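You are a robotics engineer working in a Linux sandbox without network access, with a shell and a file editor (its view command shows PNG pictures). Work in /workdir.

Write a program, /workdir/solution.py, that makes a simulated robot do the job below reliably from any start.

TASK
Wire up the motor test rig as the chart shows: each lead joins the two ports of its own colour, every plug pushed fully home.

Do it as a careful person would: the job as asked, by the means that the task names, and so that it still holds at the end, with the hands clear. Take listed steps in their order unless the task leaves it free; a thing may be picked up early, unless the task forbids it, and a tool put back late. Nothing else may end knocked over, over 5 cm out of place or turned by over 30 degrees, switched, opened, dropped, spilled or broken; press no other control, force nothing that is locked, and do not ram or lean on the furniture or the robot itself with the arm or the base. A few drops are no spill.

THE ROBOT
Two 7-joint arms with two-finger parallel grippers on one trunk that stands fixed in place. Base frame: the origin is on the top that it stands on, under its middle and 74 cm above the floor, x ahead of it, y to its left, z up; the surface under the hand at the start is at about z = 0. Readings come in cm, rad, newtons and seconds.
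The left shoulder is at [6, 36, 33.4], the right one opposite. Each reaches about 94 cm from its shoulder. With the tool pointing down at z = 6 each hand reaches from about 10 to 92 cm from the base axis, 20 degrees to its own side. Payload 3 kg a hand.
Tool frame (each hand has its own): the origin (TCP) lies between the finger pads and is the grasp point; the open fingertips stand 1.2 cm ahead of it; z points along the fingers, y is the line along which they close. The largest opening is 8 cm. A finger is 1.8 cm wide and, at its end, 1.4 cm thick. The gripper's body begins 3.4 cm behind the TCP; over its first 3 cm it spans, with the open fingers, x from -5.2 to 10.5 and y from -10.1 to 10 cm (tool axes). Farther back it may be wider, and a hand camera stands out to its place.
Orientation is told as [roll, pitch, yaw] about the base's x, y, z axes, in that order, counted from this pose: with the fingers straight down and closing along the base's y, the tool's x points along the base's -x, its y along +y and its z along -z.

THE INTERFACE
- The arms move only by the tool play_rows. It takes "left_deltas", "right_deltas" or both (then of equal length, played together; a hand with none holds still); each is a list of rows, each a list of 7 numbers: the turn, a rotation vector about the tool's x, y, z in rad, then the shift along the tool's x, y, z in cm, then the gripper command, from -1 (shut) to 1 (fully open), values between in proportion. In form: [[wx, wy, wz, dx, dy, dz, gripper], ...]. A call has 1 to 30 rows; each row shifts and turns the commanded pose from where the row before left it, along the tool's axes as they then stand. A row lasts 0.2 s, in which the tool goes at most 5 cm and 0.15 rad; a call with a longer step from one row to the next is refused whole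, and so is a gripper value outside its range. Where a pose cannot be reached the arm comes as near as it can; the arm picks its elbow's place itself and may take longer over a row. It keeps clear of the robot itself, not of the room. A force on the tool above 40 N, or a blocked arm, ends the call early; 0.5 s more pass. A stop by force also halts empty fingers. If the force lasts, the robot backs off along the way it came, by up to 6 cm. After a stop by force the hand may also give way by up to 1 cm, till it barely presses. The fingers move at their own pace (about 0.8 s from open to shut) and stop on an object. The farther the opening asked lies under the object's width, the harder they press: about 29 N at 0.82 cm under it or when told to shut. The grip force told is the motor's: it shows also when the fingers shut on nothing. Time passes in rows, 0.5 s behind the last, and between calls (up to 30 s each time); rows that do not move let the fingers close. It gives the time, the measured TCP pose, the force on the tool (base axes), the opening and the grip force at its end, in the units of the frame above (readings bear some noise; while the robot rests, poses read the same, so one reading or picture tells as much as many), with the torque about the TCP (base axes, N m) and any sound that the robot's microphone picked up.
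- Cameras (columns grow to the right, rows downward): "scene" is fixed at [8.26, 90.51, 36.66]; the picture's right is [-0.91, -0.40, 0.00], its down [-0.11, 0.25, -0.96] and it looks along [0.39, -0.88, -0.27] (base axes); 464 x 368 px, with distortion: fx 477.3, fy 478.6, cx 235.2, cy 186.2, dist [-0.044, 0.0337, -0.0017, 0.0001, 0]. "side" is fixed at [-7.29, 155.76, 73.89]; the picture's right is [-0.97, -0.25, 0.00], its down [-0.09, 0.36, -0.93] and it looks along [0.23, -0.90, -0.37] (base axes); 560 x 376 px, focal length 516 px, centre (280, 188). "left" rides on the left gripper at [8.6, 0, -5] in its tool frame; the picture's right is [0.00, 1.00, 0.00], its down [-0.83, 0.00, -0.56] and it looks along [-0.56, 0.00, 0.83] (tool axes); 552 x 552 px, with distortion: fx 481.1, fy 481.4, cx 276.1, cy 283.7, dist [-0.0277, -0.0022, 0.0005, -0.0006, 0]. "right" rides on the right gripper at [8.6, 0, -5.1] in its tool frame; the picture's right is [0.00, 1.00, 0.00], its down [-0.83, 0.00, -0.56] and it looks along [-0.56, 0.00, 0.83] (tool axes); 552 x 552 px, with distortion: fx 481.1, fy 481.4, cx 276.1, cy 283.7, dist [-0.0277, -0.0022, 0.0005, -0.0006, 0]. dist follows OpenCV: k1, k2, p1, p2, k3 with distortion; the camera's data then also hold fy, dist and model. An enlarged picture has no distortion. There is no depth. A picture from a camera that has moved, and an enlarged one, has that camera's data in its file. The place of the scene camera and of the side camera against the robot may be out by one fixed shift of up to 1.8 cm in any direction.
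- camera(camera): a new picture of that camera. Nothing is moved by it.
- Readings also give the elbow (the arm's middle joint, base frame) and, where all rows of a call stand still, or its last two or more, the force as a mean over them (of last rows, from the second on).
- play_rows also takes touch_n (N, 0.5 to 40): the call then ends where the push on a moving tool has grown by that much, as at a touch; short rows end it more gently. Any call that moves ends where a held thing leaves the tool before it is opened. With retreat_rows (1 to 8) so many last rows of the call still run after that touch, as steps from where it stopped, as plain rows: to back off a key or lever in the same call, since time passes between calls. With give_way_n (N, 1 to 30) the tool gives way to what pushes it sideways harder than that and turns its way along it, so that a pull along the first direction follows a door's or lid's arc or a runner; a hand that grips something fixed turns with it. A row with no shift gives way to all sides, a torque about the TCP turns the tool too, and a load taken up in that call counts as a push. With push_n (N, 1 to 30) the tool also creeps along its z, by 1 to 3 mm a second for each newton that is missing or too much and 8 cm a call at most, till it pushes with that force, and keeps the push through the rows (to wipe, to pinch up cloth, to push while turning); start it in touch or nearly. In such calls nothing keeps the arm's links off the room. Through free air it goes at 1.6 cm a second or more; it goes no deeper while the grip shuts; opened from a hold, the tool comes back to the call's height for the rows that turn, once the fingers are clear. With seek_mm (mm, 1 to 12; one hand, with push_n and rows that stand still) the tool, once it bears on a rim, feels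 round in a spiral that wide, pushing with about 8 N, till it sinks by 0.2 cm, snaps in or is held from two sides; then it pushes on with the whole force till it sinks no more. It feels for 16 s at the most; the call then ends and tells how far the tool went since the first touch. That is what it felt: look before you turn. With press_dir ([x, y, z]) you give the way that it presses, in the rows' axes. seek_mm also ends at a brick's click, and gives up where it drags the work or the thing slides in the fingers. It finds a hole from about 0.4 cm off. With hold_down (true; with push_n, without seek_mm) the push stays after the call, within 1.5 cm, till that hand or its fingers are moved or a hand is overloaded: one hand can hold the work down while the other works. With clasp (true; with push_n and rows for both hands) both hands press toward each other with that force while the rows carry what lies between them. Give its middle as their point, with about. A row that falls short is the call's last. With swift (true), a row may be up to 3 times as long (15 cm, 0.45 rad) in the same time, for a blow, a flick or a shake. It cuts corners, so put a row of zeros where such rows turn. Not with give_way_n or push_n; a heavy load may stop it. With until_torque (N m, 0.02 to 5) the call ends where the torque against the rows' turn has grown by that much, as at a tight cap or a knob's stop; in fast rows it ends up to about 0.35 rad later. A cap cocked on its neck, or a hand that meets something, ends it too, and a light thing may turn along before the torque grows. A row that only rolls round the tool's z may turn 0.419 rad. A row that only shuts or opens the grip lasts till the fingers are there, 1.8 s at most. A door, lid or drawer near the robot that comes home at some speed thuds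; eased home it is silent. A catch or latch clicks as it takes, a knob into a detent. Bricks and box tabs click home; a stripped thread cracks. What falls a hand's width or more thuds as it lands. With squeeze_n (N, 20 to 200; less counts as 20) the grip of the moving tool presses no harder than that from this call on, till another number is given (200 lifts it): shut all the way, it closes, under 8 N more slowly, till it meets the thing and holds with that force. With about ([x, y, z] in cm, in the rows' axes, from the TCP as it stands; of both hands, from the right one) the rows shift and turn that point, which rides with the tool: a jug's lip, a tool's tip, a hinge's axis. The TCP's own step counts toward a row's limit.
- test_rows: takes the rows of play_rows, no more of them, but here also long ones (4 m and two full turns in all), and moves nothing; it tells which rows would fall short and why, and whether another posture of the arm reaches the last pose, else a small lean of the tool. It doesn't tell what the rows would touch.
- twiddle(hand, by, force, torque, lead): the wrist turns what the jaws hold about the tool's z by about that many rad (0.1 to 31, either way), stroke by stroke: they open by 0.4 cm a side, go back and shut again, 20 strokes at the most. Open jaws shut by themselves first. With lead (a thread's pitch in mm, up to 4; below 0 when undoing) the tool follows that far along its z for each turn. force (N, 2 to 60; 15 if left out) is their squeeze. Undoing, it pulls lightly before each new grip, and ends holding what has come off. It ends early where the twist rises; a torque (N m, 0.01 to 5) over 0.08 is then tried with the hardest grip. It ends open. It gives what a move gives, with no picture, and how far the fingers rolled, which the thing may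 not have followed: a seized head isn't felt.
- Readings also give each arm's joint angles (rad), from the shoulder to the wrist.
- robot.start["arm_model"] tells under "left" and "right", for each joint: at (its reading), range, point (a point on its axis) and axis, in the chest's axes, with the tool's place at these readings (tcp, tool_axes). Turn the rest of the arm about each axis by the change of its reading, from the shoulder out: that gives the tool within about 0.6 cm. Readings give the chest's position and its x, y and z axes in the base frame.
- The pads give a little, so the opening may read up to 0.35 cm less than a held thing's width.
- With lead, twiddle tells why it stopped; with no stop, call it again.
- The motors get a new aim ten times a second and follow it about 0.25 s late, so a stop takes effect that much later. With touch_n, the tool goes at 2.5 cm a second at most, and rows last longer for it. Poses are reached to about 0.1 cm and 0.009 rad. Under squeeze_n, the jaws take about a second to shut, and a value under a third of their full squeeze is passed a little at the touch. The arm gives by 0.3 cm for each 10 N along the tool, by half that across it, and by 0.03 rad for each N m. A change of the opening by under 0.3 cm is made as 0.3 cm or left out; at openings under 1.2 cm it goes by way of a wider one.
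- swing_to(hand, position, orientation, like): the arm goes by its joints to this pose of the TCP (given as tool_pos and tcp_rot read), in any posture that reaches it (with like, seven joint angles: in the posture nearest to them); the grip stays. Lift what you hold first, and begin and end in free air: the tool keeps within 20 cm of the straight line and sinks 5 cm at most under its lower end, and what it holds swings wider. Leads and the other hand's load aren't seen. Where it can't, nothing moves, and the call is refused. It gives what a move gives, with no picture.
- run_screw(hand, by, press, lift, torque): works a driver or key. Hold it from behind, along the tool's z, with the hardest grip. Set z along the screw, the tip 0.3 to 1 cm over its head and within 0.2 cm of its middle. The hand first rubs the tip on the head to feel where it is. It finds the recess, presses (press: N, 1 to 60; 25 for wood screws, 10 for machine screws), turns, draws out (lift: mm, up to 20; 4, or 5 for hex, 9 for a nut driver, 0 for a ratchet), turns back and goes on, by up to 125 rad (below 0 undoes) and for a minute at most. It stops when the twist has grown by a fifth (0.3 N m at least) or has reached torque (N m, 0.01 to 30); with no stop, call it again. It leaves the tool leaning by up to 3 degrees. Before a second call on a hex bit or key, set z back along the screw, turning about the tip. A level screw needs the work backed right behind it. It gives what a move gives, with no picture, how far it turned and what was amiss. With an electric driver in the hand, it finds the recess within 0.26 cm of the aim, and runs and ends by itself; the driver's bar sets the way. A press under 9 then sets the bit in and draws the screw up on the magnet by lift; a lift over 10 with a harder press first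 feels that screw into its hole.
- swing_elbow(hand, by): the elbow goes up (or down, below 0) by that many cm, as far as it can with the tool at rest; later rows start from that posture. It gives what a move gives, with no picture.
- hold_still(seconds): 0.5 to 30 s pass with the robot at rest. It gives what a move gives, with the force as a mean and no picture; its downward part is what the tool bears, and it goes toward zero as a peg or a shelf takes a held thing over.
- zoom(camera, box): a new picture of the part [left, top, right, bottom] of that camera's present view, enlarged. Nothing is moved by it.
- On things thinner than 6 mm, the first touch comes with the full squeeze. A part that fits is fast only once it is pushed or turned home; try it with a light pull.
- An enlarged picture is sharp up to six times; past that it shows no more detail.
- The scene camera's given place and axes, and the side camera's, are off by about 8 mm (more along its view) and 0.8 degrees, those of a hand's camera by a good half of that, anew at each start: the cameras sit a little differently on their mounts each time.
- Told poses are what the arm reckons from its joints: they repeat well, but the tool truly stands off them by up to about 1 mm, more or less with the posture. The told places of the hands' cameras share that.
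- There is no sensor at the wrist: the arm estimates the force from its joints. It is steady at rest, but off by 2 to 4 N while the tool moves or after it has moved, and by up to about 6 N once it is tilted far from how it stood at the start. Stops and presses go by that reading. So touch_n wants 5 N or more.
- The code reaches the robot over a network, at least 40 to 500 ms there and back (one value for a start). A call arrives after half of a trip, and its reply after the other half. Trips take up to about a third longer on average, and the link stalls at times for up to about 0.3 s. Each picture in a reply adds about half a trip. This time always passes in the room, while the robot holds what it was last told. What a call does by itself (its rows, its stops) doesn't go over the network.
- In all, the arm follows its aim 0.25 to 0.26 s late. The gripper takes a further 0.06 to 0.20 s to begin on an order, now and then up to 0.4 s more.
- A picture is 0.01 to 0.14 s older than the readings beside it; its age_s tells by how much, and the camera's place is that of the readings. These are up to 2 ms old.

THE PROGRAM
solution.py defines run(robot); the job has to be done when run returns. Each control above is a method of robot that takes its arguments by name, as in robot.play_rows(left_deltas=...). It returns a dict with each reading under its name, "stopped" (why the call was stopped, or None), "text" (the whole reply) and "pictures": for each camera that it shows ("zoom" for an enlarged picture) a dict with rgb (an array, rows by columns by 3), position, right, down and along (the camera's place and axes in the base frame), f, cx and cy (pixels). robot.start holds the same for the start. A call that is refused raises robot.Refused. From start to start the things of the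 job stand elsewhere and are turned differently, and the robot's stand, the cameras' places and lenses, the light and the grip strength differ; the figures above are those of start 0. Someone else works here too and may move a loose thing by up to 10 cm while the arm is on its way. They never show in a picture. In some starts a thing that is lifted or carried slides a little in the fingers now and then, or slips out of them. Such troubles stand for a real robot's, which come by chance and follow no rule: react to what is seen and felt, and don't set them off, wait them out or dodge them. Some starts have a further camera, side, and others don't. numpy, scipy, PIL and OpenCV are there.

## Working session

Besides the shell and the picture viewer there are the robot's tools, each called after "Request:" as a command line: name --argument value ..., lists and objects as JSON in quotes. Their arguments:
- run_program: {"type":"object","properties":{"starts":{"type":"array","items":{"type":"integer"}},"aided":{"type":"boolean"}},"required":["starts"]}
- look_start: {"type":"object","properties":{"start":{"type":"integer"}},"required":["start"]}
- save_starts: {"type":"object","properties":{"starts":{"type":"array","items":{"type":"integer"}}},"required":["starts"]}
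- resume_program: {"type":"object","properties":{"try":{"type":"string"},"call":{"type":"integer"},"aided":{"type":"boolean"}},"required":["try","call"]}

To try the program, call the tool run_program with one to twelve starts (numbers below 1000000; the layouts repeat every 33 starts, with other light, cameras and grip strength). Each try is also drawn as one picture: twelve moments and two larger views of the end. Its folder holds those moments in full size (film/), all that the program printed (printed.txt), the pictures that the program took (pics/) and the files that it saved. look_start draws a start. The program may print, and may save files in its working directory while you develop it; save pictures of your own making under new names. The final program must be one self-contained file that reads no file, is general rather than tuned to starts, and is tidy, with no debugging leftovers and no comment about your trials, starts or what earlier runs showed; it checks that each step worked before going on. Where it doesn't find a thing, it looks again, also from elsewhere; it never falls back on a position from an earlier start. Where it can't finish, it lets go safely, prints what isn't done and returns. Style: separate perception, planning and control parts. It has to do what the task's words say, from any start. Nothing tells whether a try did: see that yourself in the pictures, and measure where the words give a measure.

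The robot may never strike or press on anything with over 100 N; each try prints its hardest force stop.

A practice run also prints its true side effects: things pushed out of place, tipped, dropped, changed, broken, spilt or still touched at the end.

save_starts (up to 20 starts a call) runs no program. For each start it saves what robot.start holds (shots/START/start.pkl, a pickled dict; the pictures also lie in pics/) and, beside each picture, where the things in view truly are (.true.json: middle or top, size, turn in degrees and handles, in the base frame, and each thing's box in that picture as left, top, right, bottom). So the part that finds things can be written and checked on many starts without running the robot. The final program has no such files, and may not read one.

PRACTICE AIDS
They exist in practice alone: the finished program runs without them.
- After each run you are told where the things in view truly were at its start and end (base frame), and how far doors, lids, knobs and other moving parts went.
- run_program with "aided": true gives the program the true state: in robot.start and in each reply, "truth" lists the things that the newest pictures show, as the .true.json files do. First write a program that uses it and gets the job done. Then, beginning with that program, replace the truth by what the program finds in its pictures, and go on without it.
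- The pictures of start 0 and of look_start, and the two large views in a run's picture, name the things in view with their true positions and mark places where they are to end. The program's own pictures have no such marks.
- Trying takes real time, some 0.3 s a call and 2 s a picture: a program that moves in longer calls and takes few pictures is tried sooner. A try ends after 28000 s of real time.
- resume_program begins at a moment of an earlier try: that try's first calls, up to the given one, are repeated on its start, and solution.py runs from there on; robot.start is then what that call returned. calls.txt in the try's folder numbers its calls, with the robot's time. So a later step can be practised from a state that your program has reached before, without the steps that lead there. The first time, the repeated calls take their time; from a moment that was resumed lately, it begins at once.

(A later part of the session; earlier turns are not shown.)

```bash
cd /workdir && cat src/g_plans.py
```

```text
CAMERA = make_pose((8.6, 0, -5), np.column_stack([(0, 1, 0), unit((-0.83, 0, -0.56)), unit((-0.56, 0, 0.83))]))
STRAIGHT_DOWN = 34 * DEG        # the tool's pitch at which its camera looks straight down
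FINGERTIP, PAD = 1.2, 1.8
HOVER = 5.0
PICK_OPENING, PINCH_OPENING, TAKE_OPENING, RELEASE_OPENING = 2.0, 3.2, 4.0, 1.7
ROLLS = np.arange(-180, 180, 15) * DEG
GRIP_DEPTHS = (1.3, 0.72, 0.4)
FRONT_GRIP = 0.7                # how much of a plug's body lies between the pads that pick it up

# How far out from the port and how high over its seat the hand goes to lay the free plug down.
LAYING_WAY = ((21, 18), (17, 14), (9, 8), (0, HOVER))
BEARINGS = np.array([flat(angle) for angle in np.arange(0, 360, 10) * DEG])

# An errand brings a plug to a port. Either the lead's other plug is home at the anchor, or layings has
# the cost of laying it down at each bearing from the port. curls has the cost of each bearing for the cable.
Errand = namedtuple("Errand", "shape port anchor_port anchor layings curls")
Pick = namedtuple("Pick", "cost hand way pose hover")
Insertion = namedtuple("Insertion", "cost roll pose hover")
Meeting = namedtuple("Meeting", "cost giving roll hover curl")


def ranked(options):
    """The options that will do, the cheapest first."""
    return sorted((option for option in options if np.isfinite(option[0])), key=lambda option: option[0])


def cheapest(costs, count):
    """The indices of the lowest finite costs."""
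    order = np.argsort(costs)[:count]
    return order[np.isfinite(costs[order])]


def viewing_pose(target, distance, yaw, pitch):
    pose = tool_pose((0, 0, 0), yaw, pitch)
    camera = pose @ CAMERA
    return shifted(pose, target - distance * camera[:3, 2] - camera[:3, 3])


def rest_pose(side):
    return tool_pose((37, side * 37, 44), -side * 90 * DEG)


def slanted_poses(side, random, count=50000):
    """Random turns of a tool that points down and toward the other arm."""
    angles = random.uniform((0, 110 * DEG, -np.pi), (np.pi, 165 * DEG, np.pi), (count, 3)) * (-side, 1, 1)
    poses = np.tile(np.eye(4), (count, 1, 1))
    poses[:, :3, :3] = Rotation.from_euler("ZYZ", angles).as_matrix()
    return poses


def inline_hold(shape, depth):
    """A plug that points along the fingers, which reach so deep over its body."""
    return make_pose((0, 0, FINGERTIP + shape.shoulder - depth))


def hand_links(hold, grip):
    """For each roll, where the taker is in the giver's frame as a plug passes from the hold to the grip,
    and the gap between the hands."""
    links = hold @ np.array([turn("z", roll) for roll in ROLLS]) @ inverse(grip)
    giver, taker = hand_balls(PICK_OPENING), hand_balls(TAKE_OPENING)
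    return links, ball_gap(giver[None, :, :3], giver[:, 3], apply(links, taker[:, :3]), taker[:, 3], False)


def seated_pose(rig, port, shape):
    """A plug that is home in the port, its blade along the rig's y."""
    return rig @ make_pose(PORT_PLACES[port] - shape.pin * UP, np.array([(0, 1, 0), (1, 0, 0), (0, 0, -1)]))


def bearing_of(directions):
    """The index of the bearing that is nearest to each direction."""
    return (directions @ BEARINGS.T).argmax(-1)


def turning_cost(anchor):
    """The cost of each rad that an arm turns with a lead in its hand."""
    return 0.2 if anchor is None else 0.6


def laying_costs(layings, curl):
    """The cost of each bearing for the free plug if the cable tends to this side."""
    return layings + 4 * np.arccos(np.clip(BEARINGS @ unit(curl * (1, 1, 0)), -1, 1)) ** 2


class SlotSearch:
    """Where to try next for a slot that should take a blade at the mouth's pose, but may lie a little off."""

    def __init__(self, mouth):
        self.mouth = mouth
        steps = np.arange(-0.48, 0.49, 0.04)
        self.offsets = np.array(list(itertools.product(steps, steps, np.arange(-15, 16, 3) * DEG)))
        self.chances = (1 + ((self.offsets / (0.12, 0.12, 4 * DEG)) ** 2).sum(1) / 5) ** -4

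    def best(self):
        x, y, twist = self.offsets[self.chances.argmax()]
        return self.mouth @ make_pose((x, y, 0)) @ turn("z", twist)

    def rule_out(self, plug):
        for pose in (plug, self.best()):
            tried = inverse(self.mouth) @ pose
            misses = (self.offsets - (*tried[:2, 3], np.arctan2(tried[1, 0], tried[0, 0]))) / (0.09, 0.08, 7 * DEG)
            self.chances *= 1 - (0.9 if pose is plug else 0.3) * np.exp(-(misses ** 2).sum(1) ** 2)


class Planner(Router):
    """Chooses grasps, meetings of the hands, and ways to the ports."""

    def __init__(self, start, room, floor):
        super().__init__(start, room)
        self.floor = floor
        self.mishaps = np.zeros((0, 3))
        self.slants = {hand: slanted_poses(arm.side, self.random) for hand, arm in self.arms.items()}
        self.rests = {hand: arm.postures(rest_pose(arm.side)[None])[0][0] for hand, arm in self.arms.items()}

    def note_mishap(self, place):
        self.mishaps = np.vstack([self.mishaps, place])

    @contextlib.contextmanager
    def venture(self, place):
        """Note the place if what is done there fails."""
        try:
            yield
        except Trouble:
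            self.note_mishap(place)
            raise

    def dislike(self, places):
        """The cost of trying again where a step has failed."""
        gaps = length((places[..., None, :] - self.mishaps)[..., :2])
        return 3 * np.maximum(1 - gaps / 4, 0).sum(-1)

    def approaches(self, hand, poses, opening, back=0.0, near=None, pull=0.15):
        """For each pose: the posture there, the posture drawn back from it, and their cost."""
        arm = self.arms[hand]
        joints, cost = arm.postures(poses, near, pull)
        hover, reached = arm.follow(joints, backed(poses, back))
        room = np.minimum(self.room_clearance(hand, joints, opening, False), self.room_clearance(hand, hover, opening))
        cost = cost + arm.strain(hover) + 0.3 * np.maximum(2 - room, 0)
        return joints, hover, np.where(reached & (room > 0.3), cost, np.inf)

    def clear_of_partner(self, hand, joints, opening, partner=None):
        partner = self.rests[other(hand)] if partner is None else partner
        return self.arm_clearance(hand, joints, opening, partner[None], 8) > 2.5

    def follows(self, hand, joints, poses):
        """The postures in which the arm passes through the poses, as far as it freely can."""
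        arm, postures = self.arms[hand], [joints]
        for pose in poses:
            joints, reached = arm.follow(postures[-1][None], pose)
            if not reached[0] or arm.margins(joints).min() < min(0.2, arm.margins(postures[0]).min() - 0.02):
                break
            postures.append(joints[0])
        postures = np.array(postures)
        free = (self.room_clearance(hand, postures, 1, False) > 0.3) & self.clear_of_partner(hand, postures, 1)
        return postures[1:][np.cumprod(free[1:]) > 0]

    def lift(self, hand, joints, pose, load, toward=np.zeros(3)):
        """Where to lift a plug to from the pose: the share of the wanted way that the arm can go,
        the tool's pose there, and its posture."""
        end = apply(pose @ load.hold, (0, 0, -load.shape.end))
        if load.anchor is None:
            way = toward + max(Load.HANG + 0.5 - end[2], 0) * UP
        else:
            way = 3 * unit(load.anchor - end) * (1, 1, 0) + max(9 - end[2], 0) * UP
        best, first = (0, pose, joints), shifted(pose, min(way[2], 3) * UP)
        for aside in [np.zeros(3)] + [r * length(way) * flat(a * DEG) for r in (0.2, 0.4) for a in range(0, 360, 45)]:
            poses = [first, *straight(first, shifted(pose, way + aside), 2.5)]
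            postures = self.follows(hand, joints, poses)
            share = len(postures) / len(poses) - 0.01 * length(aside)
            if share > best[0]:
                best = (share, poses[len(postures) - 1], postures[-1])
            if len(postures) == len(poses):
                break
        return best

    def finger_clearance(self, poses, opening):
        balls = finger_balls(opening)
        return (self.room.distance(apply(poses, balls[:, :3])) - balls[:, 3]).min(-1)

    # --- picking up --------------------------------------------------------------------------------

    def lowered(self, pose, opening, bite, play):
        """The tool over a thing at the pose's place, with the fingertips at least a bite past it and
        some play left to the room; or None."""
        poses = np.array([backed(pose, FINGERTIP - past) for past in np.arange(0.6, bite, -0.04)])
        free = self.finger_clearance(poses, opening) > play
        return poses[free.argmax()] if free.any() else None

    def front_grasp(self, shape, plug, flip, lean, play=0.1):
        """The tool's pose that has the pads on the plug's front end. It is square to the plug but for
        the lean, which is over 0 toward the cable."""
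        pitch = -np.cos(flip) * (lean + np.arcsin(plug[2, 2]))
        place = apply(plug, (0, 0, -shape.pin - FRONT_GRIP / 2))
        pose = tool_pose(place, np.arctan2(plug[1, 2], plug[0, 2]) + flip, pitch)
        return self.lowered(pose @ make_pose((-np.cos(flip) * (PAD - FRONT_GRIP) / 2, 0, 0)), PICK_OPENING, 0.19, play)

    def clutter(self, tools, opening):
        """The cost of what lies under the open fingers: cables give way, but plugs do not."""
        strip = grid((-1, opening / 2 + 0.05), (1.01, opening / 2 + 1.5), 0.2, FINGERTIP).reshape(-1, 3)
        points = apply(tools, np.vstack([strip, strip * (1, -1, 1)]))
        leads, plugs = (self.floor.sample(points, cover).mean(-1) for cover in self.floor.cover())
        return 20 * leads + 80 * plugs

    def reachable(self, grasps, opening):
        """Picks from (cost, way, pose) of grasps, the best first. Places of repeated failures are left out."""
        poses = np.array([pose for *_, pose in grasps]).reshape(-1, 4, 4)
        dislikes = self.dislike(poses[:, :3, 3])
        fit = (dislikes < 4.5) & (self.hand_clearance(self.room.distance, poses, opening) > 0)
        costs = np.where(fit, dislikes + self.clutter(poses, opening), np.inf)
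        grasps = ranked((cost + more, way, pose) for (cost, way, pose), more in zip(grasps, costs))[:60]
        picks = []
        for hand in HANDS if grasps else ():
            joints, hover, strain = self.approaches(hand, np.array([pose for *_, pose in grasps]), opening, HOVER)
            strain[~self.clear_of_partner(hand, joints, opening)] = np.inf
            picks += [Pick(cost + more, hand, way, pose, posture)
                      for (cost, way, pose), posture, more in zip(grasps, hover, strain)]
        return ranked(picks)

    def picks(self, shape, plug):
        """The grasps by the plug's front end that leave room for the other hand, the best first."""
        grasps = []
        for way in itertools.product((0, np.pi), np.arange(-12, 19, 6) * DEG):
            pose = self.front_grasp(shape, plug, *way)
            if pose is not None:
                gaps = hand_links(inverse(pose) @ plug, inline_hold(shape, GRIP_DEPTHS[0]))[1]
                if gaps.max() > 0.7:
                    grasps.append((3 * abs(way[1]) + np.mean(gaps < 0.8), way, pose))
        return self.reachable(grasps, PICK_OPENING)

    def pinches(self, colour):
        """The grasps anywhere on a lead, the best first. Jaws that come in askew turn it as they shut."""
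        grasps = []
        for place, yaw in self.floor.strands(colour):
            place = place + self.room.floor_height(place) * UP
            for flip, skew in itertools.product((0, np.pi), np.arange(-45, 46, 15) * DEG):
                pose = self.lowered(tool_pose(place, yaw + flip + skew), PINCH_OPENING, 0.1, 0.02)
                if pose is not None:
                    grasps.append((2 * abs(skew) + 0.2 * max(8 - self.room.distance(place + 9 * UP), 0), None, pose))
        return self.reachable(grasps, PINCH_OPENING)

    def useful_picks(self, errand, plug, curl):
        """The grasps from which the plug can be brought to its port, the best first."""
        picks, tried = [], set()
        takers = {hand: self.takers_grip(other(hand), errand) for hand in HANDS}
        for pick in self.picks(errand.shape, plug):
            if (pick.hand, pick.way[0]) not in tried and takers[pick.hand]:
                tried.add((pick.hand, pick.way[0]))
                load = Load(errand.shape, inverse(pick.pose) @ plug, errand.anchor, curl @ pick.pose[:3, :3])
                share, _, joints = self.lift(pick.hand, pick.hover, pick.pose, load)
                for meeting in self.meetings(pick.hand, joints, load, errand, *takers[pick.hand], tries=30)[:1]:
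                    picks.append(pick._replace(cost=pick.cost + 6 * (1 - share) + meeting.cost))
        return ranked(picks)

    # --- plugging in -------------------------------------------------------------------------------

    def errand(self, shape, port, anchor_port):
        """The cable should keep off the open ports, and tend to where the lead's other plug is to be."""
        place, anchor = self.room.port(port), None if anchor_port is None else self.room.port(anchor_port)
        roots = np.array([place] if anchor is None else [place, (place + anchor) / 2])
        cables = (roots[:, None, None] + np.arange(2, 8)[:, None, None] * BEARINGS).reshape(-1, len(BEARINGS), 3)
        curls = sum(np.maximum(1 - length((cables - self.room.port(index))[..., :2]).min(0) / 3, 0)
                    for index in range(len(PORTS)) if index != port and index not in self.room.seated)
        if anchor is not None:
            return Errand(shape, port, anchor_port, anchor, None, curls + np.maximum(BEARINGS @ unit(place - anchor), 0))
        layings = self.layings(shape, port)
        curls = curls + np.array([laying_costs(layings, curl).min() for curl in BEARINGS])
        return Errand(shape, port, None, None, layings, curls)

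    def insertions(self, hand, errand, hold, rolls, near=None, curl=None, play=-0.15):
        """The ways to push a held plug home that leave the fingers so much play, the best first."""
        seat = seated_pose(self.room.rig, errand.port, errand.shape)
        poses = np.array([seat @ turn("z", roll) @ inverse(hold) for roll in rolls])
        fingers = self.finger_clearance(poses, RELEASE_OPENING)
        rolls, poses, fingers = (np.array(column)[fingers > play] for column in (rolls, poses, fingers))
        if not len(poses):
            return []
        joints, hover, cost = self.approaches(hand, poses, RELEASE_OPENING, HOVER, near, turning_cost(errand.anchor))
        cost[~self.clear_of_partner(hand, joints, RELEASE_OPENING)] = np.inf
        cost += np.maximum(0.5 - fingers, 0) + 20 * np.maximum(0.1 - fingers, 0)
        if curl is not None:
            cost += errand.curls[bearing_of(poses[:, :3, :3] @ curl)]
        return ranked(map(Insertion, cost, rolls, poses, hover))

    def takers_grip(self, hand, errand):
        """The deepest grip that leaves the hand a fair choice of ways to bring the plug home, and those ways."""
        options = []
        for shallowness, depth in enumerate(GRIP_DEPTHS):
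            grip = inline_hold(errand.shape, depth)
            insertions = self.insertions(hand, errand, grip, ROLLS, play=0.2)
            if insertions:
                options.append((shallowness ** 2 - np.sqrt(len(insertions)), grip, insertions))
        return ranked(options)[0][1:] if options else None

    def entries(self, errand, load, tool, favoured):
        """Ways to bring a plug over its port, each as shifts from the tool's pose at the seat, the best first.

        A plug that comes straight down on a cable traps it; one that comes in from the side pushes it away."""
        shape, mouth = errand.shape, self.room.port(errand.port) + 2 * UP
        last = (shape.pin + 0.4) * UP
        options = [(-4 if load.anchor is None and self.room.loop_distance(mouth) > 1 else -1, 0 * UP, [last])]
        for side in BEARINGS[::3]:
            for rise in (0, 0.6, 1.5):
                poses = np.array([shifted(tool, last + rise * UP + far * side) for far in np.arange(0.5, 3.6, 0.5)])
                plug = self.room.distance(shape.points(poses @ load.hold, 0, shape.pin + 0.3, shape.shoulder - 0.5))
                if ((plug > (0.35, 0.7, 0.7)).all()
                        and (self.hand_clearance(self.room.distance, poses, 2 * shape.radius) > 0.2).all()):
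                    cost = rise - 1.5 - side @ favoured - 0.4 * min(self.room.loop_distance(mouth + 3.5 * side), 2)
                    low = last + rise * UP
                    options.append((cost, side, [3.5 * side + HOVER * UP, 3.5 * side + low, low, last]))
                    break
        while options:
            (_, tried, shifts), *rest = ranked(options)
            options = [(cost + 3 * max(side @ tried, 0) ** 2, side, more) for cost, side, more in rest]
            yield shifts

    def standing_grasps(self, shape, port, cable):
        """(cost, hand, grip, insertion) of the ways to take a plug in its port, the best first."""
        errand, options = Errand(shape, port, *[None] * 4), []
        for hand in HANDS:
            grip, insertions = self.takers_grip(hand, errand) or (None, ())
            options += [(way.cost + 4 * abs(way.pose[:3, 1] @ cable), hand, grip, way) for way in insertions]
        return ranked(options)

    # --- handing over ------------------------------------------------------------------------------

    def meetings(self, giver, joints, load, errand, grip, insertions, tries=80):
        """The ways to pass a plug on from the giver in this posture, the best first.

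        The taker comes along the plug from behind, with the cable hanging out between its fingers."""
        taker, pull = other(giver), turning_cost(load.anchor)
        now = self.arms[giver].poses(joints[None])[0]
        cost, gives, takes, rolls, cables = self.meeting_poses(giver, load, grip, (now @ load.hold)[:3, 3])
        outlets = np.sign(np.sum(takes[:, :3, 0] * cables, 1))
        curls = ((gives[:, :3, :3] @ load.curl)[:, None] @ takes[:, :3, :3])[:, 0]
        curls = unit(curls + 0.4 * outlets[:, None] * (1, 0, 0))
        onward = np.array([np.where(np.abs(np.sin(rolls - way.roll)) * load.shape.keyed < 0.01, way.cost, np.inf)
                           + errand.curls[bearing_of(curls @ way.pose[:3, :3].T)]
                           + pull * angle_between(takes, way.pose) for way in insertions])
        cost += 0.5 * (outlets > 0)
        guess = cost + onward.min(0) + pull * angle_between(gives, now)
        best = cheapest(guess, 20 * tries)
        for poses, opening in ((gives[best], PICK_OPENING), (takes[best], TAKE_OPENING)):
            room = self.hand_clearance(self.room.distance, poses, opening)
            loops = self.hand_clearance(self.room.loop_distance, poses, opening)
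            for column in (cost, guess):
                column[best] += np.where(room > 0.5, 0.3 * np.maximum(2 - room, 0) + 0.25 * np.maximum(-loops, 0), np.inf)
        best = best[cheapest(guess[best] + self.random.uniform(0, 1, len(best)), tries)]
        if not len(best):
            return []
        ways = [insertions[i] for i in onward[:, best].argmin(0)]
        giving, _, giving_cost = self.approaches(giver, gives[best], PICK_OPENING, HOVER, joints, pull)
        taking, hover, taking_cost = self.approaches(taker, takes[best], TAKE_OPENING, HOVER,
                                                     np.array([way.hover for way in ways]), pull)
        cost = cost[best] + giving_cost + taking_cost + [
            way.cost + errand.curls[bearing_of(way.pose[:3, :3] @ curl)] for way, curl in zip(ways, curls[best])]
        cost[self.arm_clearance(taker, taking, TAKE_OPENING, giving, PICK_OPENING, False) < 0.3] = np.inf
        return ranked(map(Meeting, cost, giving, rolls[best], hover, curls[best]))

    def meeting_poses(self, giver, load, grip, near):
        """Random meetings in which the hands form a V: their cost, the giver's and the taker's poses,
        the taker's roll about the plug, and which way the cable hangs."""
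        side = self.arms[giver].side
        links, gaps = hand_links(load.hold, grip)
        choice = self.random.choice(np.flatnonzero(gaps >= min(gaps.max(), 0.8)), len(self.slants[giver]))
        gives = self.slants[giver]
        pointing = (gives[:, :3, :3] @ links[choice, :3, 2:3])[..., 0]
        fit = (pointing[:, 2] < -0.3) & (side * pointing[:, 1] > -0.1) & (gaps[choice] > 0.4)
        gives, choice = gives[fit], choice[fit]
        plugs = gives @ load.hold
        cost, ends, cables = self.meeting_places(load, plugs[:, :3, 2], near)
        gives = shifted(gives, ends - apply(plugs, (0, 0, -load.shape.end)))
        takes = gives @ links[choice]
        askew = np.abs(np.sum(unit(np.cross(plugs[:, :3, 2], cables)) * takes[:, :3, 0], 1))
        cost += 2 * askew + side * (gives[:, 1, 2] - takes[:, 1, 2]) + 0.6 * np.maximum(2 - gaps[choice], 0)
        fit = np.isfinite(cost) & (askew < 0.6)
        return cost[fit], gives[fit], takes[fit], ROLLS[choice[fit]], cables[fit]

    def meeting_places(self, load, axes, near):
        """Random places for the ends of plugs that point along the axes: their cost, the places,
        and which way the cable hangs."""
        if load.anchor is None:
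            ends = self.random.uniform((18, -28, Load.HANG), (42, 28, Load.HANG + 4), axes.shape)
            cables = np.tile(-UP, (len(axes), 1))
            cost = 0.4 * np.maximum(7 - self.room.rig_distance(ends * (1, 1, 0)), 0)
        else:
            ends = load.anchor + self.random.uniform((-14, -14, 6), (14, 14, 17), axes.shape)
            cables = unit(unit(load.anchor + 3 * UP - ends) - 0.5 * UP)
            span = length(ends - 2 * axes - load.anchor - 5 * UP)
            cost = np.where(span < 14, 0.15 * np.abs(span - 11), np.inf)
        return cost + 0.08 * length(ends - near) + 1.5 * np.maximum(np.sum(axes * cables, 1) - 0.5, 0), ends, cables

    # --- laying the free end down ------------------------------------------------------------------

    def awkwardness(self, colour, places, yaws):
        """How hard a plug would be to take that lay at each place and pointed along its yaw."""
        heights = self.room.floor_height(places)
        tools = np.array([tool_pose(place + 1.5 * flat(yaw) + (height + 1.9) * UP, yaw)
                          for place, yaw, height in zip(places, yaws, heights)])
        rooms = [self.hand_clearance(self.room.distance, tools @ turn("z", flip), PICK_OPENING) for flip in (0, np.pi)]
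        return (8 * (np.max(rooms, 0) < 0.3) + 1 * (np.min(rooms, 0) < 0.3) + 2 * heights + self.dislike(places)
                + 6 * self.floor.sample(places, self.floor.crowding(colour))
                + 0.5 * np.maximum(2 - self.room.loop_distance(places + 3 * UP), 0))

    def layings(self, shape, port):
        """For each bearing from the port, the cost of laying the lead's free plug down there.
        The plug comes to rest some way off that bearing, so the neighbouring ones count too."""
        foot, yaws = self.room.port(port) * (1, 1, 0), np.arctan2(BEARINGS[:, 1], BEARINGS[:, 0])
        costs = np.mean([self.awkwardness(shape.colour, foot + far * BEARINGS, yaws) for far in (9, 11, 13, 15)], 0)
        weights = np.maximum(BEARINGS @ BEARINGS.T - np.cos(45 * DEG), 0)
        track = foot + np.arange(10, 25)[:, None, None] * BEARINGS
        costs = weights @ costs / weights.sum(1) + 2 * self.floor.sample(track, self.floor.crowding(shape.colour)).mean(0)
        return np.where(self.room.distance(track + 1.5 * UP).min(0) > 0.9, costs, np.inf)

    def lay_downs(self, hand, errand, insertions, curl):
        """Ways to the port that draw the lead's free plug over a bare patch till it lies there, the best
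        first. Each is its first posture, its poses, and the insertion that it leads to."""
        options = []
        for way in insertions:
            costs = laying_costs(errand.layings, way.pose[:3, :3] @ curl)
            options += [(way.cost + cost - costs.min(), out, way) for cost, out in zip(costs, BEARINGS)]
        for _, out, way in ranked(options)[:60]:
            for lean in np.array((0, 20, 40)) * DEG:
                poses = [shifted(tilted(way.pose, np.cross(out, UP) * lean * far / 21), far * out + z * UP)
                         for far, z in LAYING_WAY]
                backward = np.concatenate([straight(b, a, 4) for a, b in zip(poses, poses[1:])][::-1])
                postures = self.follows(hand, way.hover, backward)
                if len(postures) == len(backward):
                    yield postures[-1], poses, way
                    break

    def bare_patches(self, colour, near):
        """Where a loose lead may be laid: the cost, the place of its held part, and the way it is drawn there."""
        places, yaws = grid((8, -36), (48, 37), 2, 0), np.arange(0, 360, 45) * DEG
        costs = np.mean([self.awkwardness(colour, places.reshape(-1, 3), np.full(places[..., 0].size, yaw))
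                         for yaw in yaws[::2]], 0).reshape(places.shape[:2])
        costs = np.float32(costs + 0.3 * np.maximum(18 - places[..., 0], 0))
        patches = []
        for place, yaw in itertools.product(places[1:-1:2, 1:-1:2].reshape(-1, 3), yaws):
            strip = place + apply(turn("z", yaw), grid((-18, -4), (4.1, 4.1), 2, 0).reshape(-1, 3))
            cells = (strip - places[0, 0])[:, 1::-1] / 2
            if (cells >= 0).all() and (cells <= np.array(costs.shape[::-1]) - 1).all():
                patches.append((lookup(costs, cells).mean() + 0.06 * length(place - near), place, flat(yaw)))
        return ranked(patches)

    def set_downs(self, hand, joints, load):
        """Ways to put a held lead on the table, the best first: each its first posture and its poses."""
        if load.anchor is None:
            patches = self.bare_patches(load.shape.colour, self.arms[hand].poses(joints[None])[0, :3, 3])
            run, drop = 16, Load.HANG
        else:
            port = length(self.room.port(slice(None)) - load.anchor).argmin()
            patches = ranked(zip(self.layings(load.shape, port), load.anchor * (1, 1, 0) + 13 * BEARINGS, BEARINGS))
            run, drop = 3, 7
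        lowest = np.vstack([(0, 0, FINGERTIP), apply(load.hold, (0, 0, 0))])[:, 2].max()
        for _, place, out in patches[:12]:
            height = self.room.floor_height(place) + lowest + 0.7
            poses = np.array([tool_pose(place + height * UP, yaw) for yaw in np.arange(0, 360, 30) * DEG])
            low, _, cost = self.approaches(hand, poses, 6, HOVER, joints, turning_cost(load.anchor))
            cost -= 2 * (poses @ load.hold)[:, :3, 2] @ out
            for _, posture, pose in ranked(zip(cost, low, poses))[:3]:
                way = [shifted(pose, drop * UP - run * out), shifted(pose, 2 * UP - out), pose]
                backward = np.concatenate([straight(way[2], way[1], 4), straight(way[1], way[0], 4)])
                postures = self.follows(hand, posture, backward)
                if len(postures) == len(backward):
                    yield postures[-1], way
                    break
```

```bash
cd /workdir && cat src/a_geometry.py src/b_things.py src/h1_hands.py src/h2_eyes.py src/f_room.py
```

```text
import contextlib
import itertools
from collections import namedtuple

import cv2
import numpy as np
from scipy.optimize import least_squares
from scipy.spatial.transform import Rotation

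# =============================================================================
# Geometry (cm, rad; a pose is a 4 x 4 matrix, and most helpers take stacks)
# =============================================================================

DEG = np.pi / 180
UP = np.array([0.0, 0.0, 1.0])
TOOL_DOWN = np.diag([-1.0, 1.0, -1.0])
HANDS = ("left", "right")


class Trouble(Exception):
    """A step did not work out; the job decides how to go on."""


class NoGrasp(Trouble):
    """A lead lies so that no plug of it can be taken."""


def other(hand):
    return "left" if hand == "right" else "right"


def unit(v):
    v = np.asarray(v, float)
    return v / np.maximum(np.linalg.norm(v, axis=-1, keepdims=True), 1e-9)


def length(v):
    return np.linalg.norm(v, axis=-1)


def flat(angle):
    """The level unit vector at this angle from the base's x."""
    return np.array([np.cos(angle), np.sin(angle), 0.0])


def make_pose(position=(0, 0, 0), axes=np.eye(3)):
    pose = np.eye(4)
    pose[:3, :3], pose[:3, 3] = axes, position
    return pose


def turn(axis, angle):
    return make_pose(axes=Rotation.from_euler(axis, angle).as_matrix())


def tool_pose(position, yaw, pitch=0.0, roll=0.0):
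    """Yaw 0 has the hand's camera toward the robot; pitch over 0 lifts the camera."""
    return make_pose(position, Rotation.from_euler("xyz", [roll, pitch, yaw]).as_matrix() @ TOOL_DOWN)


def shifted(pose, by):
    pose = np.array(pose)
    pose[..., :3, 3] += by
    return pose


def tilted(pose, spin):
    """The pose turned where it stands, by a rotation vector in the base frame."""
    return make_pose(pose[:3, 3], Rotation.from_rotvec(spin).as_matrix() @ pose[:3, :3])


def backed(pose, by):
    """The pose drawn back along its own z."""
    return shifted(pose, -by * pose[..., :3, 2])


def apply(pose, points):
    return np.asarray(points, float) @ np.swapaxes(pose[..., :3, :3], -1, -2) + (
        pose[..., None, :3, 3] if np.ndim(points) > 1 else pose[..., :3, 3])


def inverse(pose):
    return np.linalg.inv(pose)


def angle_between(a, b):
    return np.arccos(np.clip(((a[..., :3, :3] * b[..., :3, :3]).sum((-1, -2)) - 1) / 2, -1, 1))


def straight(a, b, step, turn_step=0.1):
    """Poses from a (left out) to b, on a line and about one axis."""
    spin = Rotation.from_matrix(b[:3, :3] @ a[:3, :3].T).as_rotvec()
    shift = b[:3, 3] - a[:3, 3]
    count = int(np.ceil(max(length(shift) / step, length(spin) / turn_step, 1e-3)))
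    return np.array([make_pose(a[:3, 3] + s * shift, Rotation.from_rotvec(s * spin).as_matrix() @ a[:3, :3])
                     for s in np.arange(1, count + 1) / count])


def box_distance(points, low, high):
    """Signed distance from points to an axis-parallel box."""
    outside = np.maximum(np.subtract(low, points), np.subtract(points, high))
    return length(np.maximum(outside, 0)) + np.minimum(outside.max(-1), 0)
# =============================================================================
# The things of the job
# =============================================================================

CABLE_LENGTH = 22.0
DISC_RADIUS = 1.07
BLADE_WIDTH, BLADE_THICKNESS = 0.8, 0.25
COLOURS = ("white", "orange", "blue", "yellow", "black", "red")

# The ports' usual colours and their places on the rig, whose origin lies on the table.
PORTS = [("blue", (2.82, -5.94, 2.65)), ("yellow", (0, -5.94, 2.65)), ("orange", (-2.82, -5.94, 2.65)),
         ("blue", (2.82, 0, 2.65)), ("yellow", (0, 0, 2.65)), ("orange", (-2.82, 0, 2.65)),
         ("black", (2.11, 6.65, 2.65)), ("red", (-1.52, 6.65, 2.65)), ("white", (-4.84, 3.33, 2.65)),
         ("white", (-10.37, 3.02, 2.15)), ("red", (-8.57, 12.88, 2.96)), ("black", (-8.57, 15.29, 2.96))]
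PORT_PLACES = np.array([place for _, place in PORTS])

# Low and high corners of the rig's parts.
RIG_PLATE = ((-12.7, -12.2, 0), (5.2, 17.8, 0.5))
RIG_PARTS = [((-4.2, -7.2, 0), (4.2, -4.7, 2.65)),      # motor terminals
             ((-3.0, -11.4, 0), (4.1, -7.2, 4.1)),      # motor
             ((-4.4, -11.9, 0), (-2.7, -7.2, 4.5)),     # motor mount
             ((-4.3, -1.2, 0), (4.2, 7.9, 2.65)),       # controller
             ((-5.9, 1.5, 0), (-4.2, 5.1, 2.65)),       # its signal socket
             ((-2.4, 1.5, 0), (3.8, 5.2, 3.25)),        # its heat sink
             ((-11.6, 1.8, 0), (-8.9, 6.1, 2.15)),      # receiver
             ((-10.4, 11.6, 0), (3.9, 16.7, 3.1))]      # battery

CHART_WIDTH, CHART_HEIGHT, CHART_DEPTH, CHART_LEAN = 42.0, 26.5, 19.5, 25 * DEG


class PlugShape:
    """A plug's measures back from its tip. Its frame lies at the tip, with z along the pin
    and x along the wide side of a flat blade."""

    def __init__(self, colour):
        self.colour, self.keyed = colour, colour == "white"
        self.pin_colour = "black" if self.keyed else "brass"
        self.pin, self.radius = (0.92, 0.6) if self.keyed else (1.38, 0.55)
        self.pin_radius = 0.125 if self.keyed else 0.2
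        self.shoulder = self.pin + 2.47
        self.middle = (self.pin + self.shoulder) / 2
        self.neck = self.shoulder + 0.43
        self.end = self.neck + 0.43

    @staticmethod
    def points(poses, *behind):
        return apply(poses, [(0, 0, -s) for s in behind])

    def centre(self, poses):
        return apply(poses, (0, 0, -self.middle))

    def nudge(self, values):
        """A shift along the plug's x, y and z with a turn about x and y through the body's middle."""
        middle = make_pose((0, 0, -self.middle))
        return middle @ make_pose(values[:3], Rotation.from_rotvec([*values[3:], 0]).as_matrix()) @ inverse(middle)
# =============================================================================
# Control
# =============================================================================

class Hands:
    """The robot's calls, with its latest readings and the hands' commanded openings."""

    def __init__(self, robot):
        self.robot = robot
        self.reading = robot.start
        self.opening = {hand: 8.0 for hand in HANDS}
        self.pops = 0           # how often a plug was heard to come out

    def call(self, tool, **arguments):
        self.reading = getattr(self.robot, tool)(**arguments)
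        self.pops += self.heard("pop")

    def pose(self, hand):
        roll, pitch, yaw = self.reading[hand + "_tcp_rot"]
        return tool_pose(self.reading[hand + "_tool_pos"], yaw, pitch, roll)

    def joints(self, hand):
        return np.array(self.reading[hand + "_joint angles"])

    def width(self, hand):
        return self.reading[hand + "_grip_width"]

    def state(self):
        return {hand: (self.joints(hand), self.width(hand)) for hand in HANDS}

    def heard(self, sound):
        return any(line.startswith("heard") and sound in line for line in self.reading["text"].splitlines())

    def play(self, hand, poses, **options):
        """Lead the tool through the poses; tells why it was stopped, if it was."""
        steps = inverse(np.concatenate([self.pose(hand)[None], poses[:-1]])) @ poses
        rows = np.column_stack([Rotation.from_matrix(steps[:, :3, :3]).as_rotvec(), steps[:, :3, 3],
                                np.full(len(steps), self.opening[hand] / 4 - 1)])
        rows[:, :6] = rows[:, :6].round(6)
        for first in range(0, len(rows), 30):
            self.call("play_rows", **{hand + "_deltas": rows[first:first + 30].tolist()}, **options)
            if self.reading["stopped"]:
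                break
        return self.reading["stopped"]

    def slide(self, hand, goal, step=2.5):
        self.trace(hand, [goal], step)

    def trace(self, hand, corners, step):
        """Go straight from corner to corner; the last has to be reached."""
        legs = [straight(a, b, step) for a, b in zip([self.pose(hand), *corners], corners)]
        stopped, goal = self.play(hand, np.concatenate(legs)), corners[-1]
        if stopped or length((self.pose(hand) - goal)[:3, 3]) > 0.6 or angle_between(self.pose(hand), goal) > 0.06:
            raise Trouble(f"the {hand} hand did not get there ({stopped or 'out of reach'})")

    def shift(self, hand, by, step=2.5):
        self.slide(hand, shifted(self.pose(hand), by), step)

    def stand(self, hand, rows=1, **options):
        return self.play(hand, np.array([self.pose(hand)] * rows), **options)

    def fingers(self, hand, opening):
        if opening != self.opening[hand] or abs(opening - self.width(hand)) > 0.3:
            self.opening[hand] = opening
            self.stand(hand)

    def press(self, hand, force, **options):
        """Push straight down till the force is reached; tells whether a plug snapped in."""
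        self.stand(hand, 2, push_n=force, press_dir=(-self.pose(hand)[2, :3]).tolist(), **options)
        return self.heard("snap")

    def swing(self, hand, arm, joints):
        """Go to the posture by the joints; where the robot declines that, lead the tool along the same way."""
        poses = arm.poses(joint_line(self.joints(hand), joints))
        try:
            self.call("swing_to", hand=hand, position=poses[-1, :3, 3].tolist(), like=joints.tolist(),
                      orientation=Rotation.from_matrix(poses[-1, :3, :3] @ TOOL_DOWN).as_euler("xyz").tolist())
        except self.robot.Refused:
            self.trace(hand, poses[1:], 3)
        if self.reading["stopped"]:
            raise Trouble(f"the {hand} arm was stopped ({self.reading['stopped']})")

    def picture(self, hand):
        return self.robot.camera(camera=hand)["pictures"][hand]

    def enlarged(self, hand, box):
        return self.robot.zoom(camera=hand, box=[int(round(v)) for v in box])["pictures"]["zoom"]
class Eyes:
    """The hands' cameras, with what is known of their mounts and colours."""

    def __init__(self, hands, arms):
        self.hands, self.arms = hands, arms
        self.lenses = {hand: View(hands.reading["pictures"][hand]) for hand in HANDS}
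        self.fittings = {hand: inverse(hands.pose(hand)) @ self.lenses[hand].told for hand in HANDS}
        self.mounts = {hand: np.eye(4) for hand in HANDS}
        self.palettes = dict.fromkeys(HANDS)

    def robot_balls(self, hand):
        """The hand's fingers and the other arm, which its camera may see."""
        partner, fingers = other(hand), finger_balls(self.hands.width(hand))
        centres, radii = self.arms[partner].balls(self.hands.joints(partner)[None], self.hands.width(partner))
        return np.vstack([centres[0], apply(self.hands.pose(hand), fingers[:, :3])]), np.r_[radii, fingers[:, 3]]

    def view(self, hand):
        return View(self.hands.picture(hand), self.mounts[hand], self.robot_balls(hand), self.palettes[hand])

    def close_view(self, hand, point, size):
        """An enlarged picture of a region `size` wide around the point."""
        lens = self.lenses[hand]
        lens.pose = self.hands.pose(hand) @ self.fittings[hand] @ self.mounts[hand]
        bounds = np.array(lens.image.shape[1::-1])
        half = np.clip(lens.scale(point) * size / 2, bounds[0] / 12, bounds.min() / 2)
        middle = np.clip(lens.project(point), half, bounds - half)
        picture = self.hands.enlarged(hand, np.r_[middle - half, middle + half])
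        return View(picture, self.mounts[hand], self.robot_balls(hand), self.palettes[hand])
class Room:
    """What stands around the hands. Distances have each thing's safety margin taken off."""

    def __init__(self):
        self.rig = None
        self.chart = None
        self.seated = {}        # the ports that hold a plug: the direction in which its cable leaves
        self.loops = []         # the pairs of ports that a lead joins

    def chart_distance(self, points):
        if self.chart is None:
            x, side, z = points[..., 0] - 45, -np.inf, points[..., 2]
        else:
            x, y, z = np.moveaxis(apply(inverse(self.chart), points), -1, 0)
            side = np.abs(y) - CHART_WIDTH / 2
        face = z * np.sin(CHART_LEAN) - x * np.cos(CHART_LEAN)
        outside = np.stack(np.broadcast_arrays(face, side, z - CHART_HEIGHT), -1)
        return length(np.maximum(outside, 0)) + np.minimum(outside.max(-1), 0) - 1.0

    def rig_distance(self, points):
        if self.rig is None:
            return points[..., 2] - 6
        local = apply(inverse(self.rig), points)
        distances = [box_distance(local, *box) for box in [RIG_PLATE] + RIG_PARTS]
        distances += [box_distance(local, port, port + 3.0 * UP) - 0.6 for port in PORT_PLACES[list(self.seated)]]
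        return np.min(distances, 0)

    def port(self, index):
        return apply(self.rig, PORT_PLACES[index])

    def loop_distance(self, points):
        """The distance from where the plugged leads may stand; they yield, but are best kept away from."""
        distances = [np.full(points.shape[:-1], 99.0)]
        for ports in self.loops:
            corners = np.array([self.port(port) + far * self.seated[port] for port in ports for far in (0, 6)])
            distances.append(box_distance(points, corners.min(0), corners.max(0) + 5 * UP) - 2)
        return np.min(distances, 0)

    @staticmethod
    def fixed_distance(points):
        """The table, the robot's stand and the bounds of the work space."""
        x, y, z = np.moveaxis(points, -1, 0)
        mirrored = np.stack([x, np.abs(y), z], -1)
        return np.min([z, y + 53, 74 - x,
                       box_distance(points, (-20, -2, 0), (2, 2, 12)) - 6.5,
                       box_distance(points, (-30, 0, 0), (-3, 0, 100)) - 6.5,
                       box_distance(mirrored, (-5, 36, 0), (6, 36, 8)) - 11.2,
                       box_distance(mirrored, (6, 36, 0), (6, 36, 30)) - 10.7,
                       length(mirrored - (6, 36, 33)) - 14.0,
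                       box_distance(points, (14, 41, 0), (80, 80, 3.5)),
                       box_distance(points, (14, 52, 0), (80, 80, 14)),
                       box_distance(points, (47, 41, 0), (80, 80, 27))], 0)

    def distance(self, points):
        return np.min([self.fixed_distance(points), self.chart_distance(points), self.rig_distance(points)], 0)

    def floor_height(self, points):
        """The height of the table or of the rig's plate under the points."""
        return RIG_PLATE[1][2] * (box_distance(apply(inverse(self.rig), points) * (1, 1, 0), *RIG_PLATE) < 0.02)

    def in_sight(self, points, eye):
        """Whether nothing stands on the points or between them and the eye."""
        rays = unit(eye - points)
        return np.min([self.distance(points + d * rays) for d in np.arange(0, 5, 0.7)], 0) > -0.1


class Load:
    """A plug in a hand. Its lead either hangs free or ends in a port, the anchor."""

    HANG = 25.0
    TETHER = CABLE_LENGTH - 4.5

    def __init__(self, shape, hold, anchor=None, curl=np.zeros(3)):
        self.shape, self.hold, self.anchor = shape, hold, anchor
        self.curl = curl        # the side to which the cable tends, in the tool's axes

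    def leeway(self, room, poses):
        """How far the hand may still go before the plug strikes, the cable pulls, or its free end catches."""
        tip, end = np.moveaxis(self.shape.points(poses @ self.hold, 0, self.shape.end), 1, 0)
        rows = [room.distance(tip) - 2, room.loop_distance(tip)]
        if self.anchor is not None:
            return rows + [self.TETHER - length(end - self.anchor - 3.3 * UP)]
        foot = end - 21 * UP
        return rows + [end[:, 2] - self.HANG,
                       np.min([room.rig_distance(foot), room.loop_distance(foot), room.chart_distance(foot)], 0) - 3]


class Router:
    """Checks postures against the room and the other arm, and finds ways between them."""

    ROOMY = 1.5

    def __init__(self, start, room):
        self.arms = {hand: Arm(start, hand) for hand in HANDS}
        self.room = room
        self.random = np.random.default_rng(0)

    def room_clearance(self, hand, joints, opening, fingers=True):
        centres, radii = self.arms[hand].balls(joints, opening)
        return (self.room.distance(centres) - radii)[:, 0 if fingers else FINGER_BALLS:-1].min(1)

    @staticmethod
    def hand_clearance(distance, poses, opening):
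        balls = hand_balls(opening)
        return (distance(apply(poses, balls[:, :3])) - balls[:, 3]).min(-1)

    def arm_clearance(self, hand, joints, opening, partner_joints, partner_opening, fingers=True):
        return ball_gap(*self.arms[hand].balls(joints, opening),
                        *self.arms[other(hand)].balls(partner_joints, partner_opening), fingers)

    def route(self, hand, state, goal, load=None):
        """Postures on a free way from the arm's state to the goal posture, or None.

        state gives each hand's (joints, opening)."""
        arm = self.arms[hand]
        (start, opening), (partner, partner_opening) = state[hand], state[other(hand)]

        def measures(joints):
            poses, points, _ = arm.frames(joints)
            return np.array([self.room_clearance(hand, joints, opening) - self.ROOMY,
                             self.arm_clearance(hand, joints, opening, partner[None], partner_opening) - 2.5,
                             10 * (arm.margins(joints).min(1) - 0.12),
                             points[:, 3, 1] * arm.side - 12,
                             self.hand_clearance(self.room.loop_distance, poses, opening),
                             *(load.leeway(self.room, poses) if load else ())])

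        floor = np.minimum(measures(np.array([start, goal])).min(1) - 0.15, 0)

        def faults(joints, spare=0.0):
            return length(np.maximum(floor[:, None] + spare - measures(joints), 0).T)

        ways = [joint_line(start, goal)]
        while faults(ways[-1][::4]).any() or faults(ways[-1]).any():
            if len(ways) == 40:
                ways.sort(key=lambda way: faults(way[::3]).sum())
                eased = (way for trial in ways[:4] if (way := self.eased(trial, faults)) is not None)
                return next((self.corners(arm, way, faults) for way in eased), None)
            ways.append(self.trial_way(arm, start, goal, min(len(ways) / 20, 1.0)))
        return self.corners(arm, ways[-1], faults)

    @staticmethod
    def eased(way, faults):
        """The way bent, step by step, till it has no faults; or None."""
        share = np.linspace(0, 1, len(way))
        spare = np.tile(1.2 * np.sqrt(share * (1 - share)), 8)
        for round_ in range(30):
            probes = way + 0.01 * np.eye(8, 7, -1)[:, None]
            levels = faults(probes.reshape(-1, 7), spare).reshape(8, -1)
            slopes = (levels[1:] - levels[0]).T / 0.01
            moves = -slopes * (levels[0] / ((slopes ** 2).sum(1) + 9))[:, None]
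            blend = np.exp(-((share[:, None] - share) / (0.1 + 0.1 * (round_ % 2))) ** 2) * (levels[0] + 0.01)
            moves = blend @ moves / blend.sum(1, keepdims=True) * np.minimum(8 * share * (1 - share), 1)[:, None]
            way = way + moves / max(1, np.abs(moves).max() / 0.15)
            way[1:-1] = (way[:-2] + 6 * way[1:-1] + way[2:]) / 8
            run = np.r_[0, np.cumsum(length(np.diff(way, axis=0)))]
            way = np.column_stack([np.interp(share * run[-1], run, joint) for joint in way.T])
            if not faults(way).any():
                return way
        return None

    def trial_way(self, arm, start, goal, spread):
        """A way on which the tool keeps to a straight line but for a random bulge."""
        joints = joint_line(start, goal)
        share = np.linspace(0, 1, len(joints))[:, None]
        bulge = np.sin(np.pi * share) ** self.random.uniform(0.6, 1)
        ends = arm.poses(np.array([start, goal]))[:, :3, 3]
        detour = self.random.normal((-3, 3 * arm.side, 5), 7) * spread * self.random.uniform()
        places = ends[0] + share * (ends[1] - ends[0]) + bulge * detour
        inner = (joints + bulge * self.random.normal(0, 0.5 * spread, 7))[1:-1]
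        for _ in range(4):
            goals = arm.poses(inner)
            goals[:, :3, 3] = places[1:-1]
            inner = arm.step(inner, goals, turning=0.15)[0]
        return np.vstack([start, inner, goal])

    @staticmethod
    def corners(arm, way, faults):
        """As few postures of the way as keep each swing between them short and free."""
        corners, at = [], 0
        while at < len(way) - 1:
            to = len(way) - 1
            while to > at + 1:
                if np.abs(way[to] - way[at]).max() < 1.3:
                    line = joint_line(way[at], way[to])
                    heights = arm.poses(line)[:, 2, 3]
                    if heights.min() > min(heights[0], heights[-1]) - 3 and not faults(line).any():
                        break
                to = at + max(1, (to - at) * 4 // 5)
            corners.append(way[to])
            at = to
        return corners


def joint_line(start, goal):
    return np.linspace(start, goal, int(np.clip(np.abs(goal - start).max() / 0.04, 12, 70)))
```

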